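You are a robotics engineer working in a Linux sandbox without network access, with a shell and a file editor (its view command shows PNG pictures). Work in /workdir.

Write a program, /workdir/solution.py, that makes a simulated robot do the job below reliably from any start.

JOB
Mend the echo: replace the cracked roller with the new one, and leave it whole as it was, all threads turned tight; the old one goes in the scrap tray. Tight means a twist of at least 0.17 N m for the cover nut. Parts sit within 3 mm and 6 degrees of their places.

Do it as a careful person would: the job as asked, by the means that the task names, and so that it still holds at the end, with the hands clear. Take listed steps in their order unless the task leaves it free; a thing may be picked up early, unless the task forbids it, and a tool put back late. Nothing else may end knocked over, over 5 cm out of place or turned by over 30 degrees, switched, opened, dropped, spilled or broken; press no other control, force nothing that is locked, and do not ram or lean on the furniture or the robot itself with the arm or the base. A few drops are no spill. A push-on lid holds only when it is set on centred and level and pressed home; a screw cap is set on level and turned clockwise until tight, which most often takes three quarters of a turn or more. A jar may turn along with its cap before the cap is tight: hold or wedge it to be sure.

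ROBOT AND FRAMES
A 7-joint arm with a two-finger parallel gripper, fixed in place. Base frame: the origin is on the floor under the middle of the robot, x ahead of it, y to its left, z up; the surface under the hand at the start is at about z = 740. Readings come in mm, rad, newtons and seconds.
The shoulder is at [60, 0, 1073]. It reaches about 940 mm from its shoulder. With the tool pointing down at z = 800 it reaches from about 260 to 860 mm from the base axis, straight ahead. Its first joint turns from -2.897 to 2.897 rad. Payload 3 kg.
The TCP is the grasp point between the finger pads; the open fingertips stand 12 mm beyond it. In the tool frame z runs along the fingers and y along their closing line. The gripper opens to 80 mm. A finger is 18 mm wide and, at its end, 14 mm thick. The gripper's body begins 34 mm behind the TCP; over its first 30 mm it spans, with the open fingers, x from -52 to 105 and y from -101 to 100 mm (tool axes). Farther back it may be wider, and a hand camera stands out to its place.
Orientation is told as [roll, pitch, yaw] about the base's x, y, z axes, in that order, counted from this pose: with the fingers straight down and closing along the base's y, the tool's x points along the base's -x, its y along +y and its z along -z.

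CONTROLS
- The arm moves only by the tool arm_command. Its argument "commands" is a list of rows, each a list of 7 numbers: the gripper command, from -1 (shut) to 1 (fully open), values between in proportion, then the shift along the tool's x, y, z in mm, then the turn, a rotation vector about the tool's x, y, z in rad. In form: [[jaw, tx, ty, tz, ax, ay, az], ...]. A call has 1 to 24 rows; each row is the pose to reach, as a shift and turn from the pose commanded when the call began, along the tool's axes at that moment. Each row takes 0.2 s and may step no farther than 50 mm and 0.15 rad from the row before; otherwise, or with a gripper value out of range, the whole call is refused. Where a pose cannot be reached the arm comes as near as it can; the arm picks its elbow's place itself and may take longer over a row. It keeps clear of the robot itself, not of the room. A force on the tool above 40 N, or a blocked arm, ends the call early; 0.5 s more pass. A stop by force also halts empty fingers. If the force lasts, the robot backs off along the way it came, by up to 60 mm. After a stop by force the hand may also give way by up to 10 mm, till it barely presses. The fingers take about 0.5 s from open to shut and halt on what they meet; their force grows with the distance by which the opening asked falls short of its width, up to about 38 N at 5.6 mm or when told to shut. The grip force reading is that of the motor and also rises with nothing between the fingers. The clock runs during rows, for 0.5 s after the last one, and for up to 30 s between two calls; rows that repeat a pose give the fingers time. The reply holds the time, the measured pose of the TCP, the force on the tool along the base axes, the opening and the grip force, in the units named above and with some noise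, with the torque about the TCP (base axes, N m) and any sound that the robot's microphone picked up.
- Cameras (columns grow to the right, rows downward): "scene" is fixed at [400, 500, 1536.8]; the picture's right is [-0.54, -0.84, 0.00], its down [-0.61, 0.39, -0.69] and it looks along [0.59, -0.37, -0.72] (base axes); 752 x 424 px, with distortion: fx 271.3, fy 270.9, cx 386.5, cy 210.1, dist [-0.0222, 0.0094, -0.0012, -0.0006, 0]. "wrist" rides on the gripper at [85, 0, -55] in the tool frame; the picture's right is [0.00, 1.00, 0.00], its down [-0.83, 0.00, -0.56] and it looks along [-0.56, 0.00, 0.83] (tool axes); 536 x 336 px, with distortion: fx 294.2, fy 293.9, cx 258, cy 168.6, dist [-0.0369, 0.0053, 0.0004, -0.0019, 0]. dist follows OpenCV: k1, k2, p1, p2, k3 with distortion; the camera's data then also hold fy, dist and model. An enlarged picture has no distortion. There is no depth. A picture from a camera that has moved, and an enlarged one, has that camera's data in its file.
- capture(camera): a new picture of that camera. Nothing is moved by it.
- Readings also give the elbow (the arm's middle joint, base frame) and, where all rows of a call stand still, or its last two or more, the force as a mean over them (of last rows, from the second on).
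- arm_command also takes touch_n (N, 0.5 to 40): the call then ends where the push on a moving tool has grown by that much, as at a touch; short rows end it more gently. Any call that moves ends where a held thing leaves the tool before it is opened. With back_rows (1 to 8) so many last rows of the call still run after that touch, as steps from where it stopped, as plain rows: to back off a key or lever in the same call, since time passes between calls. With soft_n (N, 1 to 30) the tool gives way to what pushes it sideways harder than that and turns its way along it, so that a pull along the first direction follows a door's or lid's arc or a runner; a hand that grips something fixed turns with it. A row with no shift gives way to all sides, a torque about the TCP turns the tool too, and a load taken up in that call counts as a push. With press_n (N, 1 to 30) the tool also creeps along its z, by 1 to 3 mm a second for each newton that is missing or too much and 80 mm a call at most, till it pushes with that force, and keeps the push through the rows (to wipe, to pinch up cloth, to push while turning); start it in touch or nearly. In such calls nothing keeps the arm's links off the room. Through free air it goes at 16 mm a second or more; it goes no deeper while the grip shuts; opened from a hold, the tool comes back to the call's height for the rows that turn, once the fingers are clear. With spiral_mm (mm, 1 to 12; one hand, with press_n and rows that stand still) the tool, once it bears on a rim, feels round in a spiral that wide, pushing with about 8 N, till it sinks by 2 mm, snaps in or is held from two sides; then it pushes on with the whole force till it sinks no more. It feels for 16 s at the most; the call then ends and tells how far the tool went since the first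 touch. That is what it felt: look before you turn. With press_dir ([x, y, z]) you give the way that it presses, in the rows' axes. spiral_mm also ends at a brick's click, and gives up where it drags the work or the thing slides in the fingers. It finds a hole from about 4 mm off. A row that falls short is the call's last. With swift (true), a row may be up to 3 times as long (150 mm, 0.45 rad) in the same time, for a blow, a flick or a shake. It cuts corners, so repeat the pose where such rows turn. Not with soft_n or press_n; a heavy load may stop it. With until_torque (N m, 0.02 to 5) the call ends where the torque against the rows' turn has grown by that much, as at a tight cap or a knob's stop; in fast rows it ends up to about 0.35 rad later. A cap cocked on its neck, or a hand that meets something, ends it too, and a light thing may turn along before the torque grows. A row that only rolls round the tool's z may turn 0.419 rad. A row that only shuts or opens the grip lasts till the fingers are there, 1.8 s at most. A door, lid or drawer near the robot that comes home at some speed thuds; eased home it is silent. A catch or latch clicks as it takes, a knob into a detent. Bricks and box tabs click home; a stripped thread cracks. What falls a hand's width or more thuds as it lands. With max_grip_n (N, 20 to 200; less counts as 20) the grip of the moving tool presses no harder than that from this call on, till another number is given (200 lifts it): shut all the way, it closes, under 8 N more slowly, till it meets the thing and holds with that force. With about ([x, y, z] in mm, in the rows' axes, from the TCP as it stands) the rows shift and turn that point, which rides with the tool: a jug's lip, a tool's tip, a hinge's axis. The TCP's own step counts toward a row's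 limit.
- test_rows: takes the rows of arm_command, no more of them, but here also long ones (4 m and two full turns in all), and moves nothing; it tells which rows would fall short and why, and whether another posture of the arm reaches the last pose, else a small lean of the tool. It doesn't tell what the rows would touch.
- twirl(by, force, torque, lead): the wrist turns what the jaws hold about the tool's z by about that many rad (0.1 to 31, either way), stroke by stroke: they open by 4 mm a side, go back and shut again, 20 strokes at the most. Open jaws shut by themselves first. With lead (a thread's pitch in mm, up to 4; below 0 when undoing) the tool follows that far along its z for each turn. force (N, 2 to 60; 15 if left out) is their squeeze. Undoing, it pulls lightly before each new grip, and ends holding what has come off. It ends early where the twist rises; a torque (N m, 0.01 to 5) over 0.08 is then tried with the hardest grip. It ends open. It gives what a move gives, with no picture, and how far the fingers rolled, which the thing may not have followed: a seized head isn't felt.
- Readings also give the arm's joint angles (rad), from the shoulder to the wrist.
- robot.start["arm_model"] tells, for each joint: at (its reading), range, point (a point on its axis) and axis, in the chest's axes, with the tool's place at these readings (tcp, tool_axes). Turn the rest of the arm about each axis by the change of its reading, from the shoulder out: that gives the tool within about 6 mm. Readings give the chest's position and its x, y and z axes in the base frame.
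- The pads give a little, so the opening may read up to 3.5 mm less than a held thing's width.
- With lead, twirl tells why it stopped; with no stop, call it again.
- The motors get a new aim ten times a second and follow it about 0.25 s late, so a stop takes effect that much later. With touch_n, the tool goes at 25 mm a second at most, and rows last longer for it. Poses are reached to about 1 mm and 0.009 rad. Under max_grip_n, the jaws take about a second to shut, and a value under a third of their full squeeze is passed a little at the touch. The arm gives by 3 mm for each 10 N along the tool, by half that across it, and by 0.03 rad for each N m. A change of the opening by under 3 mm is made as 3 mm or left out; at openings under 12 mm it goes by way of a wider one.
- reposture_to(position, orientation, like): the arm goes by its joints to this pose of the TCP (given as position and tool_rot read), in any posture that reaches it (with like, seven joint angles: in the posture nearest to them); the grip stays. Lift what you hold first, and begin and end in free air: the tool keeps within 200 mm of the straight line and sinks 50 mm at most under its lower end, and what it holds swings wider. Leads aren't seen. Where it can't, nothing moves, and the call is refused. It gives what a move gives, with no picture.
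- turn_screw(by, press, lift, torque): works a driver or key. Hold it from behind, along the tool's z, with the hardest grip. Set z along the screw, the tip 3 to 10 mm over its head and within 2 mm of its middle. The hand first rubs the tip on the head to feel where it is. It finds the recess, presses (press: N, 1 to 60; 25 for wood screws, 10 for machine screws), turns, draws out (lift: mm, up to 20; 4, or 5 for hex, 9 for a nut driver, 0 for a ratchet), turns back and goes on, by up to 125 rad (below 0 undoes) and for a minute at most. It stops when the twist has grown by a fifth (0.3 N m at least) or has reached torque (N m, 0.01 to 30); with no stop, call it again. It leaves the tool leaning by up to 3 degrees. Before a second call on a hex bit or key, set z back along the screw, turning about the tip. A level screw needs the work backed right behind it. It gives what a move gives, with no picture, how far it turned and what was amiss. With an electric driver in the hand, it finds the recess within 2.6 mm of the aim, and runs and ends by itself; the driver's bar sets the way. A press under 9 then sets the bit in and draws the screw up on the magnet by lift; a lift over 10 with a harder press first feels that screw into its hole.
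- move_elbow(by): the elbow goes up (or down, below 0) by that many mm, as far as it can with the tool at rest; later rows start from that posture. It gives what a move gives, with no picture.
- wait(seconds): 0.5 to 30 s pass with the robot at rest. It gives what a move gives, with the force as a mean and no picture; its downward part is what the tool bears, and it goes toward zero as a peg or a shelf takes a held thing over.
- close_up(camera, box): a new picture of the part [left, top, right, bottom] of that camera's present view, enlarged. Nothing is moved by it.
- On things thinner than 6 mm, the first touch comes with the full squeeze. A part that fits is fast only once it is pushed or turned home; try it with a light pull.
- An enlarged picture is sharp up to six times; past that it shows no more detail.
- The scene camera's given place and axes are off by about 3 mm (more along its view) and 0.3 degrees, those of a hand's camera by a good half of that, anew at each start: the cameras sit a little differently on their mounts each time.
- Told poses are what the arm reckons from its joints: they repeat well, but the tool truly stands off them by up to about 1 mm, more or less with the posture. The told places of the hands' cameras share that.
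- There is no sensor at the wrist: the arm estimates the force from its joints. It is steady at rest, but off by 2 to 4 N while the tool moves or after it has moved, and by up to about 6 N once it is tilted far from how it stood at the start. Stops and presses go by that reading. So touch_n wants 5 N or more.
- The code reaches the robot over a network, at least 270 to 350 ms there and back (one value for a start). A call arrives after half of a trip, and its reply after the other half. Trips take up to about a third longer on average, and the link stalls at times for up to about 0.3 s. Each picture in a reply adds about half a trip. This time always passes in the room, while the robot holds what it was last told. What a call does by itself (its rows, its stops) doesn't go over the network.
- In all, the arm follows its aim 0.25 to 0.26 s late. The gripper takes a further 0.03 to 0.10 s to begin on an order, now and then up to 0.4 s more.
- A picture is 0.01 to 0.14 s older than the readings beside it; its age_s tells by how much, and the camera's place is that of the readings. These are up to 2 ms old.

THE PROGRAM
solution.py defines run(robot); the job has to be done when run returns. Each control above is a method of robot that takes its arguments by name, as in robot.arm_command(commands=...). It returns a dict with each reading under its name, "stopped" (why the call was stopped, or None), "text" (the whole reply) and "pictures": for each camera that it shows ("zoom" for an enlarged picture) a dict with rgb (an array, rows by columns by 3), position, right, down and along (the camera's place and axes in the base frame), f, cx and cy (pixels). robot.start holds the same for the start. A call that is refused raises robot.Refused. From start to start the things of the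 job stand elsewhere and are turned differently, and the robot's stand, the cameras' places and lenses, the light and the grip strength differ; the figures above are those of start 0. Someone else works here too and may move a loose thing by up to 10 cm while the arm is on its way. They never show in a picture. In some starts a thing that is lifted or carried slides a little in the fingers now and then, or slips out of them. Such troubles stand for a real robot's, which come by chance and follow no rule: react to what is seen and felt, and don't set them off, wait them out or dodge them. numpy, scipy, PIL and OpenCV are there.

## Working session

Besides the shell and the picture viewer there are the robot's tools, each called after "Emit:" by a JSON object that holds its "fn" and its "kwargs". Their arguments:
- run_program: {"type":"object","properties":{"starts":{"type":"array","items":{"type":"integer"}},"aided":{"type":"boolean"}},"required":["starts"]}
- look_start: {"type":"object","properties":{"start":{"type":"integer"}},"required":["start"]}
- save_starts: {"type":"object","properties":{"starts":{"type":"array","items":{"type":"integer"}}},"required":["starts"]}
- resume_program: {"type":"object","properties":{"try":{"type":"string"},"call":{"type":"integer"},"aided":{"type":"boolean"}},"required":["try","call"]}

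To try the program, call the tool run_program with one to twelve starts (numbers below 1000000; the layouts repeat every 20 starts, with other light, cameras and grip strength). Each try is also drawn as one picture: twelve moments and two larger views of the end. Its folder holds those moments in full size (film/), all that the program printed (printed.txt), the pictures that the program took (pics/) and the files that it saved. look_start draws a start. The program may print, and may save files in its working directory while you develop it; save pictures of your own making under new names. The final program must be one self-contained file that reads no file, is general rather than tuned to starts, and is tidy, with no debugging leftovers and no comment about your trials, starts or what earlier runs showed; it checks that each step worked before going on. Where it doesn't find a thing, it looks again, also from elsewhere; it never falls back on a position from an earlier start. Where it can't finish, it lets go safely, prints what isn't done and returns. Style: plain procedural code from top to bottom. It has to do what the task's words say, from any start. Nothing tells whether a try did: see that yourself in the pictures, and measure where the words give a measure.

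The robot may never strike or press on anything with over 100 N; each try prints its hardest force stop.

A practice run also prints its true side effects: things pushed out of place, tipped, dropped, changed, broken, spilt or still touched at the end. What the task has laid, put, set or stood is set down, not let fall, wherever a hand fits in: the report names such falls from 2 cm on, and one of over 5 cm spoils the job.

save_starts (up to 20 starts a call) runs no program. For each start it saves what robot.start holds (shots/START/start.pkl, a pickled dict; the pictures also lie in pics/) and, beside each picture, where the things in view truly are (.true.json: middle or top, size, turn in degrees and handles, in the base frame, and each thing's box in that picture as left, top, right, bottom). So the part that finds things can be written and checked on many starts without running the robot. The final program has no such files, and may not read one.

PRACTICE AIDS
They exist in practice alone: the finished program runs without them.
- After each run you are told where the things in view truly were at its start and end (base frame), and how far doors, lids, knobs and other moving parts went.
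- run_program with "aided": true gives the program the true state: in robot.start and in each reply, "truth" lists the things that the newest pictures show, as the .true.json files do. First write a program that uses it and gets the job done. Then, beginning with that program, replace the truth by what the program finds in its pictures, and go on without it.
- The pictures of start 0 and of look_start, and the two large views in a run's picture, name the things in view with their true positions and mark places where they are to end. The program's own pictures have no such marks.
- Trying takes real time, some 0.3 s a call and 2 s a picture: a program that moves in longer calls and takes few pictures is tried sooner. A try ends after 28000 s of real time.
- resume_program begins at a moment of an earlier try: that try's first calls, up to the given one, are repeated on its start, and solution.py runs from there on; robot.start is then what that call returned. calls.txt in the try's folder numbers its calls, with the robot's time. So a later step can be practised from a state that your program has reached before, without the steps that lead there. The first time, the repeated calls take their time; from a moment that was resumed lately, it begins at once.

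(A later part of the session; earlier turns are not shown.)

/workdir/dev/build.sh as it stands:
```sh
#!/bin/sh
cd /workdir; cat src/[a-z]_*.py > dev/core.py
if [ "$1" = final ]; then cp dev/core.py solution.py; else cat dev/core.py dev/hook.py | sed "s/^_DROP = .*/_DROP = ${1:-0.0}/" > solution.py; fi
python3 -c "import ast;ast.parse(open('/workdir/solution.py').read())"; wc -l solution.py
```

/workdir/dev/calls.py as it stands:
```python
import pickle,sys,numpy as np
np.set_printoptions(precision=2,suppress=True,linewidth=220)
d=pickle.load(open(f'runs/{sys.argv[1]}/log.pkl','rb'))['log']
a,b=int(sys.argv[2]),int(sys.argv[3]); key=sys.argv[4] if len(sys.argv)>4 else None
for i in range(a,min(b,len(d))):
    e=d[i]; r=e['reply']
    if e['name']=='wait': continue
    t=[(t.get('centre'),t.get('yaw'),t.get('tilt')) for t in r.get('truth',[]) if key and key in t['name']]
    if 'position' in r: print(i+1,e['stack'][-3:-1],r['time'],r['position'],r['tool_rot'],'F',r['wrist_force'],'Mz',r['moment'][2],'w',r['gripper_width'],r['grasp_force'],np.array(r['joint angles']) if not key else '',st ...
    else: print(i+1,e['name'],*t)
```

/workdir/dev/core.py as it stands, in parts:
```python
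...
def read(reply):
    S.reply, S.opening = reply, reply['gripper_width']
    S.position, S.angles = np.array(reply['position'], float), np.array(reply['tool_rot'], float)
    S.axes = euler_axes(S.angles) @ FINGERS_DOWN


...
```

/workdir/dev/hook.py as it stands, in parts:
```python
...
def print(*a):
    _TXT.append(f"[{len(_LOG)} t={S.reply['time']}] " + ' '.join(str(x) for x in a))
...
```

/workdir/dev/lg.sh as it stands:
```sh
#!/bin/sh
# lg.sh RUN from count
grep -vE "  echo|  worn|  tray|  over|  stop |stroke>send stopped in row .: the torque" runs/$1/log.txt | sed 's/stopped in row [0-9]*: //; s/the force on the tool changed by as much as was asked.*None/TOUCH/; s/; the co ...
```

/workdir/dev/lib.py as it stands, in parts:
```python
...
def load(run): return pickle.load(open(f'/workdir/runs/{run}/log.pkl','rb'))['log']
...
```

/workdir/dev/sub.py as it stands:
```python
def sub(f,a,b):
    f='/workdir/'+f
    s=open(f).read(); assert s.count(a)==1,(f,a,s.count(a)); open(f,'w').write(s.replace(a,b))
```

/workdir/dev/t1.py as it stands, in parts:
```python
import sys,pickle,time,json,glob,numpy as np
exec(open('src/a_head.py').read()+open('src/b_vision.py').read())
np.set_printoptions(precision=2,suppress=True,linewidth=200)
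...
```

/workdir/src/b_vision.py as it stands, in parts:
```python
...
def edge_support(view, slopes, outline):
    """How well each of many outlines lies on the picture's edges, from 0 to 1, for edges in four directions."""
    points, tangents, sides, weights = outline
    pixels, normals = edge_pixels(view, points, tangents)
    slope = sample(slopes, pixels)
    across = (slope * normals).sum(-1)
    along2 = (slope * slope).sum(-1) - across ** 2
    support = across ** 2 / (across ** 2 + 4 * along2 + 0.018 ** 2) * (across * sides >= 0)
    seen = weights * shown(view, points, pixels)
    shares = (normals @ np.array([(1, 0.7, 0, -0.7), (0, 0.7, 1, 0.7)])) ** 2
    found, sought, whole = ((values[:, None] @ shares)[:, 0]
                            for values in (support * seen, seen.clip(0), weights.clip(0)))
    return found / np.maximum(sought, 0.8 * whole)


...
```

```bash
cd /workdir; python3 - <<'EOF'
exec(open('dev/sub.py').read())
sub('src/b_vision.py',"return found / np.maximum(sought, 0.8 * whole)","return found / np.maximum(sought, 0.8 * whole + 1e-6)")
EOF
dev/build.sh; python3 dev/drops.py 021_start37 021_start42 021_start45 021_start48 021_start50 021_start52 | cut -c1-120; grep -h '!!' runs/021_start37/log.txt | grep -v torque | cut -c1-220
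```

```text
1452 solution.py
start37 162 roller cap from [  4.  27. 819.] to [  1.  29. 808.] tilt 0
start37 239 new roller from [ 31.  -3. 846.] to [ 20.  31. 809.] tilt 0
start42 119 cover nut from [ 73.   2. 866.] to [147. 180. 752.] tilt 90
start42 295 cracked roller from [ 56. -19. 865.] to [ 37. -25. 811.] tilt 0
start42 352 new roller from [ -45. -126.  747.] to [ -78. -198.  747.] tilt 0
start42 573 cover nut from [147. 179. 752.] to [147. 178. 752.] tilt 90
start42 658 cover nut from [140. 289. 752.] to [147. 178. 752.] tilt 90
start45 118 cover nut from [ 52.  28. 850.] to [ 52.  29. 809.] tilt 0
start45 221 new roller from [ 34. -64. 846.] to [  26. -107.  756.] tilt 90
start45 303 new roller from [  26. -106.  756.] to [  26. -107.  756.] tilt 90
start48 212 new roller from [ 38. -46. 844.] to [ 478. -245.    7.] tilt 180
start50 186 cracked roller from [ 56. -23. 865.] to [ 36. -26. 811.] tilt 0
start50 284 roller cap from [ 14.  11. 844.] to [  3.  27. 808.] tilt 0
start50 361 cover nut from [-46.  28. 849.] to [-46.  28. 809.] tilt 0
start52 61 cover nut from [-45.  27. 881.] to [-46.  28. 809.] tilt 0
start52 123 cover nut from [ 50.  28. 831.] to [ 49.  28. 809.] tilt 0
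start52 175 roller cap from [  4.  27. 831.] to [ 11.  13. 808.] tilt 0
start52 226 cracked roller from [154.   7. 850.] to [150.  -6. 747.] tilt 180
start52 280 new roller from [ 36. -25. 845.] to [  6. -49. 809.] tilt 0
[159 t=356.6]    !! bring>grasp>rise>move>follow>send None pop [218.7, 471.2, 849.9] 
[269 t=624.1]    !! bring>fit>slide_on>send stopped in row 4: it sank and bears again, or is held from two sides; the commanded pose is now the measured o None [217.3, 470.3, 818.5] 
[295 t=676.4]    !! bring>fit>slide_on>send stopped in row 4: it sank and bears again, or is held from two sides; the commanded pose is now the measured o snap [217.0, 471.3, 833.5] 
[373 t=853.5]    !! bring>fit>tighten>stroke>send stopped in row 1: the force on the tool passed its limit at 40 N (the readings are from after the stop); the c None [126.2, 373.9, 853.8] 
[376 t=856.6]    !! bring>fit>tighten>stroke>send stopped in row 1: the force on the tool passed its limit at 40 N (the readings are from after the stop); the c None [125.3, 373.8, 852.7] 
[385 t=875.4]    !! bring>fit>tighten>stroke>send stopped in row 1: the force on the tool passed its limit at 40 N (the readings are from after the stop); the c None [126.0, 373.6, 852.6] 
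[397 t=895.2]    !! bring>fit>tighten>stroke>send stopped in row 1: the force on the tool passed its limit at 40 N (the readings are from after the stop); the c None [125.4, 373.2, 851.8] 
[426 t=948.9]    !! bring>fit>slide_on>send stopped in row 4: it sank and bears again, or is held from two sides; the commanded pose is now the measured o None [261.0, 514.4, 856.6] 
```

View /workdir/pics/a.png

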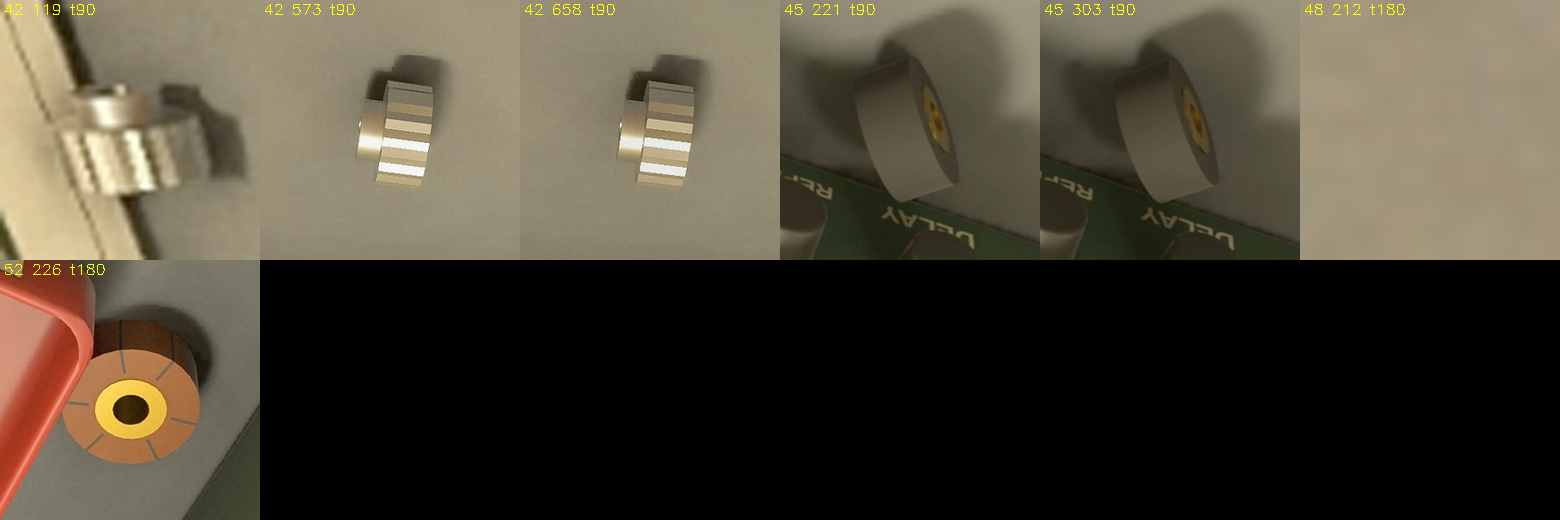

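```bash
cd /workdir; dev/lg.sh 021_start42 110 22 200; echo ...; dev/lg.sh 021_start42 530 45 200; echo; dev/lg.sh 021_start45 210 40 200
```

```text
116 carry cover nut [873 873 873 862 862 859 859 859 847 828 828]
116 INJECT cover nut 2 12
117 Trying again: the cover nut slipped out of the fingers
130 search cover nut [677.78 109.4 802. ] | 0.31 [639. 130. 848.] 0.0 | 0.31 [669. 67. 849.] -0.7 | 0.31 [669. 115. 846.] 0.0 | 0.31 [684. 88. 843.] 0.0 | 0.30 [792. 88. 754.] -0.7
134 locate cover nut [0.15 0.22 0.2 0.18 0.08 0.16 0.17 0.21 0.15 0.15] [622.16 125.8 847.65] [-16.62 -4.6 0. ] tilt 90
138 locate cover nut [0.14 0.26 0.3 0.26 0.35 0.33 0.43 0.3 0.26 0.35] [662.22 72.58 846.11] [-6.56 5.18 -2.48] tilt 81
142 locate cover nut [0.1 0.26 0.3 0.26 0.23 0.2 0.24 0.22 0.28 0.2 ] [652.73 99.85 847.65] [-16.05 -15.55 1.33] tilt 90
146 locate cover nut [0.26 0.33 0.34 0.26 0.15 0.21 0.27 0.25 0.29 0.21] [680.73 100.04 842.99] [-3.05 11.64 0. ] tilt 90
150 locate cover nut [0.12 0.19 0.25 0.17 0.18 0.14 0.19 0.16 0.22 0.17] [797.13 88.97 754.32] [5.35 0.57 0.77] tilt 90
160 search cover nut [480.84 74.52 754. ] | 0.36 [496. 105. 767.] -0.7 | 0.32 [505. 87. 768.] -0.7 | 0.28 [598. 54. 795.] 0.0 | 0.28 [496. 129. 752.] 0.0 | 0.27 [577. 78. 797.] 0.0
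164 locate cover nut [0.16 0.32 0.3 0.21 0.28 0.16 0.36 0.21 0.29 0.25] [500.29 96.81 759.25] [ 4.44 -7.72 -7.35] tilt 158
168 locate cover nut [0.08 0.34 0.31 0.23 0.23 0.16 0.27 0.23 0.36 0.25] [500.16 96.49 760.34] [-4.68 9.97 -7.2 ] tilt 152
172 locate cover nut [0.19 0.3 0.18 0.28 0.18 0.22 0.31 0.28 0.29 0.22] [595.22 60.4 797.06] [-2.63 6.88 1.74] tilt 82
176 locate cover nut [0.1 0.13 0.11 0.11 0.14 0.17 0.2 0.2 0.25 0.21] [486.5 106.96 768.3 ] [ -9.34 -21.57 16.65] tilt 160
180 locate cover nut [0.21 0.27 0.29 0.29 0.18 0.19 0.32 0.26 0.27 0.26] [590.96 63.95 800.28] [ 14.12 -13.57 3.63] tilt 79
189 search cover nut [549.11 262.51 802. ] | 0.31 [549. 221. 846.] -0.7 | 0.30 [429. 359. 750.] 0.7 | 0.29 [636. 365. 752.] 0.0 | 0.27 [528. 209. 848.] 0.0 | 0.26 [597. 221. 819.] -0.7
193 locate cover nut [0.19 0.21 0.29 0.26 0.23 0.28 0.25 0.29 0.34 0.25] [536.94 211.58 843.66] [-12.17 -8.93 -2.32] tilt 80
197 locate cover nut [0.02 0.19 0.17 0.18 0.22 0.16 0.24 0.17 0.23 0.19] [426.63 350.43 750.6 ] [-2.48 -8.08 0.35] tilt 150
201 locate cover nut [0.27 0.3 0.27 0.27 0.13 0.14 0.29 0.3 0.31 0.29] [632.47 364.57 755.82] [-3.64 0.06 4.17] tilt 100
205 locate cover nut [0.32 0.26 0.31 0.21 0.33 0.28 0.33 0.32 0.29 0.36] [525.26 204.36 848.82] [-2.85 -4.15 1.17] tilt 75
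215 search cover nut [609.51 -78.59 740. ] | 0.26 [730. 20. 752.] 0.0 | 0.26 [622. 32. 791.] -0.7 | 0.24 [634. 26. 754.] -0.7 | 0.23 [ 598. -196. 752.] 0.0 | 0.22 [ 514. -163. 754.] -0.7
219 locate cover nut [0.38 0.41 0.34 0.24 0.21 0.17 0.35 0.29 0.35 0.28] [730.64 16.69 751.65] [ 1.12 -3.72 0. ] tilt 90
...
536 locate cover nut [0.65 0.6 0.31 0.45 0.27 0.29 0.58 0.41 0.58 0.41] [853.68 184.9 751.65] [0.01 0.28 0. ] tilt 90
536 grasp cover nut 260.8 [0. 0. 4.5] 2.23 0.6 23.0 33.0
537 !! bring>grasp>aim_at>look_at>travel>move None None [845.4, 180.7, 904.6] REACH
538 aim cover nut 0.7 [ 0.16 -0.58 0. ]
540 !! bring>grasp>travel>move None None [843.4, 180.4, 942.4] REACH
541 !! bring>grasp>lower_round>move None None [842.1, 180.7, 940.0] REACH
542 !! bring>grasp>lower_round>move None None [841.2, 180.7, 937.3] REACH
542 Trying again: the fingers met something on their way down
549 locate cover nut [0.65 0.6 0.32 0.44 0.27 0.2 0.58 0.4 0.58 0.4 ] [854.04 184.77 751.65] [0.19 0.45 0. ] tilt 90
549 grasp cover nut 256.6 [0. 0. 4.5] 0.66 0.75 15.0 25.0
551 aim cover nut 0.85 [-0.24 0.03 0. ]
553 !! bring>grasp>travel>move None None [822.9, 146.8, 951.9] REACH
554 !! bring>grasp>lower_round>move None None [822.4, 146.8, 951.0] REACH
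555 !! bring>grasp>lower_round>move None None [821.5, 146.3, 949.3] REACH
555 Trying again: the fingers met something on their way down
562 locate cover nut [0.67 0.62 0.33 0.46 0.25 0.29 0.59 0.41 0.58 0.41] [853.71 184.84 751.65] [-0.09 0.05 0. ] tilt 90
562 grasp cover nut 264.4 [0. 0. 4.5] 2.23 0.75 23.0 33.0
563 !! bring>grasp>aim_at>look_at>travel>move None None [845.8, 181.4, 904.6] REACH
564 aim cover nut 0.74 [ 0.39 -0.23 0. ]
565 !! bring>grasp>travel>rise>move None None [843.6, 181.2, 941.2] REACH
566 !! bring>grasp>lower_round>move None None [843.0, 180.8, 939.5] REACH
567 !! bring>grasp>lower_round>move None None [842.5, 180.6, 938.0] REACH
567 Trying again: the fingers met something on their way down
573 locate cover nut [0.66 0.61 0.31 0.45 0.25 0.21 0.59 0.44 0.59 0.44] [853.76 184.61 751.65] [-0.33 -0. 0. ] tilt 90
578 !! bring>find>search>look_at>travel>move None None [844.4, 185.2, 909.8] REACH
580 !! bring>find>search>look_at>travel>move None None [840.6, 200.3, 909.6] REACH
581 search cover nut [854.09 184.61 740. ] | 0.43 [851. 185. 748.] -1.0 | 0.35 [884. 251. 754.] -0.7 | 0.32 [968. 197. 754.] -0.7 | 0.31 [947. 206. 750.] 0.7 | 0.29 [926. 272. 754.] -0.7
585 locate cover nut [0.26 0.67 0.33 0.48 0.27 0.18 0.61 0.43 0.43 0.6 ] [853.9 184.76 751.65] [2.8 0.15 4.15] tilt 90
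586 !! bring>find>search>locate>look_at>travel>move None None [839.1, 206.3, 900.0] REACH
588 !! bring>find>search>locate>look_at>travel>move None None [837.5, 217.9, 900.0] REACH
589 locate cover nut [0.22 0.23 0.39 0.26 0.28 0.28 0.37 0.31 0.29 0.42] [880.82 251.67 755.32] [-3.27 1.06 1.78] tilt 99
590 !! bring>find>search>locate>look_at>travel>move None None [837.6, 216.8, 900.2] REACH
592 !! bring>find>search>locate>look_at>travel>move None None [837.5, 216.9, 900.1] REACH
593 locate cover nut [0.08 0.22 0.22 0.2 0.18 0.19 0.33 0.34 0.35 0.38] [968.89 186.01 750.11] [ 0.8 -10.6 -3.43] tilt 58
594 !! bring>find>search>locate>look_at>travel>move None None [838.6, 215.5, 900.2] REACH
596 !! bring>find>search>locate>look_at>travel>move None None [838.5, 215.6, 900.0] REACH
597 locate cover nut [0.15 0.22 0.23 0.24 0.17 0.18 0.38 0.39 0.23 0.22] [946.93 199.87 752.98] [-0.16 -5.74 2.73] tilt 58
598 !! bring>find>search>locate>look_at>travel>move None None [838.6, 215.6, 900.0] REACH
600 !! bring>find>search>locate>look_at>travel>move None None [838.4, 216.0, 900.0] REACH
601 locate cover nut [0.54 0.54 0.41 0.37 0.27 0.25 0.55 0.3 0.55 0.3 ] [927.04 271.51 752.85] [ 0.95 -0.1 -0.69] tilt 137
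601 grasp cover nut 245.7 [0. 0. 3.] 0.18 0.0 23.0 33.0
602 !! bring>grasp>aim_at>look_at>travel>move None None [838.3, 216.4, 900.0] REACH
603 aim cover nut 0.64 [0.18 0.17 0. ]
604 !! bring>grasp>move None None [838.3, 216.3, 898.7] REACH
605 !! bring>grasp>lower_round>move None None [837.9, 217.6, 897.4] REACH

210 locate new roller [0.97] [509.06 152.02 747. ] [-0.41 0.84 0. ] tilt 0
210 grasp new roller 0.1 [0. 0. 7.6] 0.45 0.0 30.4 40.4
213 aim new roller 0.95 [-0.29 0.24 0. ]
218 carry new roller [769 791 815 828 828 829 853 853 853]
218 INJECT new roller 6 10
219 Trying again: the new roller slipped out of the fingers
232 search new roller [597.03 228.93 802. ] | 0.45 [561. 205. 756.] 0.0 | 0.32 [678. 229. 818.] 0.7 | 0.30 [591. 304. 818.] 0.0 | 0.29 [663. 202. 834.] 0.7 | 0.29 [588. 199. 803.] 0.7
236 locate new roller [0.76 0.76 0.76 0.14 0.29 0.29 0.69 0.69] [561.4 203.6 755.5] [ 0.37 -1.33 0. ] tilt 90
236 grasp new roller 327.4 [0. 0. 3.] -0.37 -0.2 30.4 40.4
238 aim new roller 0.87 [-0.19 0.01 0. ]
242 Trying again: the fingers met something on their way down
249 locate new roller [0.83] [561.54 203.55 755.5 ] [ 0.33 -0.06 0. ] tilt 90
249 grasp new roller 347.1 [0. 0. 3.] -0.37 0.0 30.4 40.4
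252 aim new roller 0.9 [-0.41 0.2 0. ]
255 Trying again: the fingers met something on their way down
261 locate new roller [0.81] [561.39 203.57 755.5 ] [ 0.27 -0.18 0. ] tilt 90
261 grasp new roller 357.4 [0. 0. 3.] -0.37 -0.2 30.4 40.4
263 aim new roller 0.84 [-0.49 -0.06 0. ]
267 Trying again: the fingers met something on their way down
274 locate new roller [0.8] [561.4 203.77 755.5 ] [0.49 0.26 0. ] tilt 90
274 grasp new roller 366.3 [0. 0. 3.] -0.37 0.6 30.4 40.4
276 aim new roller 0.86 [ 0.14 -0.11 0. ]
281 Trying again: the fingers met something on their way down
289 locate new roller [0.84] [561.48 203.63 755.5 ] [-0.06 -0.02 0. ] tilt 90
289 grasp new roller 372.0 [0. 0. 3.] 2.77 0.32 30.4 40.4
292 aim new roller 0.54 [-0.25 0.41 0. ]
296 Trying again: the fingers met something on their way down
303 locate new roller [0.82] [561.44 203.48 755.5 ] [ 0.22 -0.56 0. ] tilt 90
314 search new roller [561.23 204.04 802. ] | 0.40 [561. 204. 756.] 0.0 | 0.33 [663. 192. 818.] 0.7 | 0.30 [582. 195. 787.] 0.0 | 0.29 [603. 183. 800.] 0.0 | 0.29 [579. 309. 818.] 0.0
318 locate new roller [0.74 0.74 0.74 0.14 0.21 0.21 0.68 0.68] [561.44 203.62 755.5 ] [ 0.22 -0.42 0. ] tilt 90
322 locate new roller [-0.01 0.24 0.24 0.18 0.18 0.1 0.2 0.21] [657.45 210.03 817.5 ] [-5.78 17.99 -0.41] tilt 90
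326 locate new roller [0.23 0.26 0.26 0.17 0.13 0.23 0.31 0.3 ] [582.06 202.86 799.92] [-0.17 7.82 13.06] tilt 110
330 locate new roller [0.17 0.21 0.21 0.21 0.21 0.21 0.25 0.25] [601.34 190.08 795.55] [-1.89 7.04 -4.95] tilt 63
334 locate new roller [0.2 0.21 0.16 0.16 0.24 0.24 0.27 0.26] [565.07 316.2 827.73] [-14.15 7.16 10.23] tilt 115
344 search new roller [403.3 326.76 740. ] | 0.29 [436. 447. 756.] 0.7 | 0.24 [301. 312. 756.] 0.0 | 0.24 [478. 309. 807.] 0.7 | 0.23 [520. 267. 799.] 0.7 | 0.23 [481. 333. 813.] 0.7
348 locate new roller [0.13 0.17 0.21 0.21 0.21 0.21 0.33 0.33] [449. 455.79 755.75] [12.69 9.03 -0.16] tilt 60
358 search new roller [533.91 5.91 740. ] | 0.23 [633. -18. 766.] 0.7 | 0.22 [ 624. -102. 756.] 0.7 | 0.22 [636. -45. 756.] 0.0 | 0.20 [534. -51. 756.] 0.0 | 0.19 [645. -42. 776.] 0.0
370 search new roller [588.54 402.16 802. ] | 0.24 [484. 501. 756.] 0.7 | 0.23 [670. 486. 756.] 0.0 | 0.23 [601. 297. 818.] 0.0 | 0.23 [667. 303. 818.] 0.7 | 0.22 [493. 477. 756.] 0.7
380 search new roller [719.15 81.32 760. ] | 0.30 [815. 156. 766.] 1.0 | 0.29 [608. 168. 790.] 0.7 | 0.28 [839. 84. 760.] 0.7 | 0.26 [836. 180. 760.] 0.7 | 0.25 [770. 126. 756.] 0.7
384 locate new roller [0.31 0.31 0.32 0.32 0.19 0.19 0.26 0.26] [809.36 156.21 774.72] [-5.79 -0.11 8.47] tilt 90
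```

```bash
cd /workdir; dev/lg.sh 021_start48 200 8 200;  dev/lg.sh 021_start37 335 22 200; python3 dev/calls.py 021_start37 362 380 | cut -c1-200
```

```text
201 locate new roller [0.96] [470.75 246.43 747. ] [-0.21 -1.62 0. ] tilt 0
201 grasp new roller 0.0 [0. 0. 7.6] 0.39 0.0 30.4 40.4
204 aim new roller 0.94 [-0.09 0.19 0. ]
209 carry new roller [770 770 770 794 818 818 828 829 853 853 853]
209 INJECT new roller 9 12
210 !! bring>fit>carry None thud, thud [637.9, 336.7, 852.1] 
210 Trying again: the new roller slipped out of the fingers
223 search new roller [638.79 337.17 802. ] | 0.35 [711. 334. 823.] 0.7 | 0.31 [699. 304. 818.] 0.7 | 0.28 [606. 316. 800.] 0.0 | 0.27 [630. 409. 823.] 0.7 | 0.27 [612. 292. 800.] 0.0
338 carry cover nut [835 859 863 870 874 874 874]
341 held cover nut 0.77 [-0.71 0. 0.89 -0. -0.02 -0. ] along 1.1 across [0.19 0.26]
345 touch [ 0.13 -0.87 -0.29]
373 !! bring>fit>tighten>stroke>send the force on the tool passed its limit at 40 N (the readings are from after the stop); the c None [126.2, 373.9, 853.8] 
376 !! bring>fit>tighten>stroke>send the force on the tool passed its limit at 40 N (the readings are from after the stop); the c None [125.3, 373.8, 852.7] 
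385 !! bring>fit>tighten>stroke>send the force on the tool passed its limit at 40 N (the readings are from after the stop); the c None [126.0, 373.6, 852.6] 
397 !! bring>fit>tighten>stroke>send the force on the tool passed its limit at 40 N (the readings are from after the stop); the c None [125.4, 373.2, 851.8] 
407 locate cover nut [0.77] [125.82 372.85 843.5 ] [ 0.31 -2.14 0. ] tilt 0
411 locate cover nut [0.59 0.55 0.28 0.27 0.32 0.29 0.59 0.3 0.59 0.31] [191.71 517.04 809.55] [ 0.57 -2.21 0. ] tilt 0
411 grasp cover nut 9.8 [0. 0. 8.5] 0.79 0.0 23.0 33.0
414 aim cover nut 0.69 [ 0.16 -0.26 0. ]
419 carry cover nut [833 833 829 839 863 863 874 874 874]
422 held cover nut 0.74 [-2.11 0. 1.84 0. -0.02 0. ] along 2.8 across [0.15 0.2 ]
425 touch [0.05 0.03 5.46]
426 !! bring>fit>slide_on>send it sank and bears again, or is held from two sides; the commanded pose is now the measured o None [261.0, 514.4, 856.6] 
426 spiral [ 0.65 -0.47 -0.24]
476 locate cover nut [0.78] [261.16 513.85 843.5 ] [-0.12 -0.96 0. ] tilt 0
480 locate cracked roller [0.7 0.65 0.22 0.2 0.27 0.27 0.68 0.68] [393.53 585.4 751. ] [ 0. -2.17 0. ] tilt 0
483 The new roller is in, the echo is closed and the cracked roller is in the scrap tray.
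363 ['move', 'follow'] 831.1 [126.0, 375.0, 854.6] [0.002, -0.002, -3.016] F [-2.3, -1.6, -0.6] Mz -0.14 w 32.6 0.0 [ 0.28 -0.03  1.13  2.79  0.09  0.37 -1.93]  
364 ['tighten', 'stroke'] 834.4 [124.3, 373.8, 853.8] [0.004, 0.005, 0.12] F [-4.7, -0.7, 0.1] Mz -0.18 w 22.6 37.0 [-0.08 -0.28  1.62  2.75  0.68  0.46  0.8 ]  
365 ['tighten', 'swing_back'] 837.6 [125.2, 375.2, 854.9] [0.0, -0.003, -3.002] F [-0.3, -0.4, -0.9] Mz -0.26 w 32.6 0.1 [ 0.29 -0.04  1.13  2.79  0.1   0.37 -1.95]  
366 ['move', 'follow'] 838.6 [126.1, 374.6, 853.8] [-0.004, 0.003, -3.026] F [1.0, 1.5, -0.5] Mz -0.22 w 32.6 0.1 [ 0.28 -0.03  1.13  2.79  0.07  0.36 -1.91]  
367 ['tighten', 'stroke'] 841.9 [123.4, 373.5, 853.0] [0.002, 0.0, 0.119] F [-7.9, -4.8, -0.5] Mz -0.13 w 22.6 37.2 [-0.08 -0.22  1.6   2.77  0.56  0.42  0.89]  
368 ['tighten', 'swing_back'] 845.1 [125.6, 375.2, 854.4] [-0.002, 0.0, -3.011] F [0.0, -0.5, -0.3] Mz -0.21 w 32.6 0.0 [ 0.3  -0.03  1.12  2.79  0.08  0.36 -1.93]  
369 ['move', 'follow'] 846.0 [125.6, 375.0, 853.4] [-0.002, 0.002, -3.019] F [0.9, -0.3, 0.4] Mz -0.11 w 32.6 0.0 [ 0.29 -0.02  1.12  2.79  0.06  0.36 -1.91]  
370 ['tighten', 'stroke'] 849.4 [124.0, 373.7, 852.6] [0.0, 0.0, 0.12] F [-5.6, -3.3, -1.9] Mz -0.12 w 22.6 37.3 [-0.07 -0.14  1.56  2.78  0.39  0.39  1.  ]  
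371 ['tighten', 'swing_back'] 852.6 [125.6, 374.8, 852.9] [0.0, 0.003, -3.007] F [-1.7, -1.1, -0.7] Mz -0.14 w 32.6 0.0 [ 0.29 -0.02  1.12  2.79  0.05  0.36 -1.91]  
372 ['move', 'follow'] 853.5 [126.2, 374.8, 853.8] [0.002, 0.002, -3.023] F [-4.0, 0.4, -0.9] Mz -0.15 w 32.6 0.1 [ 0.29 -0.03  1.12  2.79  0.07  0.37 -1.91]  
373 ['tighten', 'stroke'] 854.5 [126.2, 373.9, 853.8] [0.003, 0.0, -3.023] F [-2.5, -3.1, 1.5] Mz -0.04 w 23.0 9.4 [ 0.29 -0.03  1.12  2.79  0.07  0.37 -1.92] stopped in row 1:  
374 ['tighten', 'swing_back'] 855.7 [126.2, 373.9, 853.9] [0.004, 0.0, -3.012] F [-2.9, 0.0, -0.8] Mz -0.08 w 32.0 0.0 [ 0.29 -0.03  1.12  2.79  0.07  0.37 -1.93]  
375 ['move', 'follow'] 856.6 [125.2, 375.7, 852.8] [0.004, 0.002, -3.012] F [0.1, -1.2, -1.6] Mz -0.12 w 32.0 0.1 [ 0.29 -0.02  1.12  2.78  0.04  0.37 -1.9 ]  
376 ['tighten', 'stroke'] 857.7 [125.3, 373.8, 852.7] [0.002, -0.004, -3.014] F [3.2, -4.2, -0.1] Mz -0.12 w 23.0 8.1 [ 0.29 -0.03  1.12  2.79  0.07  0.37 -1.92] stopped in row 1:  
377 ['tighten', 'swing_back'] 859.1 [124.7, 374.4, 853.0] [0.002, -0.004, -3.014] F [-0.7, -1.5, -1.0] Mz -0.14 w 32.0 0.0 [ 0.29 -0.02  1.12  2.79  0.06  0.37 -1.92]  
378 ['move', 'follow'] 860.1 [126.3, 375.6, 852.7] [0.002, -0.003, -3.016] F [-1.3, -0.9, -0.4] Mz -0.14 w 32.0 0.1 [ 0.29 -0.02  1.12  2.79  0.05  0.37 -1.91]  
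379 ['tighten', 'stroke'] 863.2 [123.8, 373.5, 852.2] [-0.004, 0.003, 0.131] F [-5.1, -8.2, 2.2] Mz 0.02 w 22.6 36.9 [ 0.1  -0.04  1.33  2.79  0.1   0.37  1.2 ]  
380 ['tighten', 'swing_back'] 867.2 [126.1, 375.4, 853.3] [0.003, 0.0, -3.012] F [-1.3, -0.6, -1.2] Mz -0.11 w 32.6 0.1 [ 0.33 -0.02  1.08  2.79  0.05  0.37 -1.91]  
```

```bash
cd /workdir; cat > dev/t27.py <<'EOF'
exec(open('/workdir/dev/lib.py').read())
log=load(sys.argv[1]); T={}
for e in log:
    for t in e['reply'].get('truth',[]): T.setdefault(t['name']+str(np.round(np.array(t.get('centre',[0,0,0]))/80)),t)
for k,t in T.items():
    if not any(n in k for n in ('nut','roller','cover')): print(t)
EOF
python3 dev/t27.py 021_start50 | cut -c1-330
```

```text
{'name': 'tape echo', 'centre': [545.0, 135.0, 794.0], 'size': [240.0, 171.0, 107.0], 'yaw': -24.0, 'tilt': 0, 'foot_top_z': [740.0, 847.0]}
{'name': 'scrap tray', 'top': [799.0, 28.0, 744.0], 'size': [90.0, 90.0], 'yaw': -45.0}
{'name': 'scrap tray', 'centre': [799.0, 28.0, 753.0], 'size': [100.0, 100.0, 26.0], 'yaw': -45.0, 'tilt': 0, 'foot_top_z': [740.0, 766.0]}
{'name': 'echo leaflet', 'centre': [817.0, 288.0, 873.0], 'size': [420.0, 193.0, 265.0], 'yaw': -41.0, 'tilt': 0, 'foot_top_z': [740.0, 1005.0]}
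{'name': 'caddy', 'centre': [293.0, 363.0, 766.0], 'size': [228.0, 276.0, 52.0], 'yaw': -45.0, 'tilt': 0, 'foot_top_z': [740.0, 792.0]}
{'name': 'head cleaner bottle', 'centre': [269.0, 573.0, 780.0], 'size': [30.0, 30.0, 80.0], 'yaw': -45.0, 'tilt': 0, 'foot_top_z': [740.0, 820.0]}
{'name': 'duster', 'centre': [127.0, 560.0, 756.0], 'corners': [[3.0, 578.0, 746.0], [134.0, 435.0, 741.0], [233.0, 598.0, 759.0], [149.0, 655.0, 746.0]], 'top_z': 793.0, 'own_corners': [[36.0, 632.0, 742.0], [56.0, 527.0, 741.0], [134.0, 435.0, 741.0], [180.0, 603.0, 741.0]], 'lies_open': 0.29}
{'name': 'caddy leaflet', 'centre': [526.0, 696.0, 873.0], 'size': [420.0, 193.0, 265.0], 'yaw': -45.0, 'tilt': 0, 'foot_top_z': [740.0, 1005.0]}
{'name': 'swab tube', 'centre': [187.0, 661.0, 780.0], 'size': [25.0, 25.0, 80.0], 'yaw': -45.0, 'tilt': 0, 'foot_top_z': [740.0, 820.0]}
{'name': 'dust brush', 'centre': [145.0, 704.0, 776.0], 'size': [18.0, 18.0, 73.0], 'yaw': -45.0, 'tilt': 0, 'foot_top_z': [740.0, 813.0]}
```

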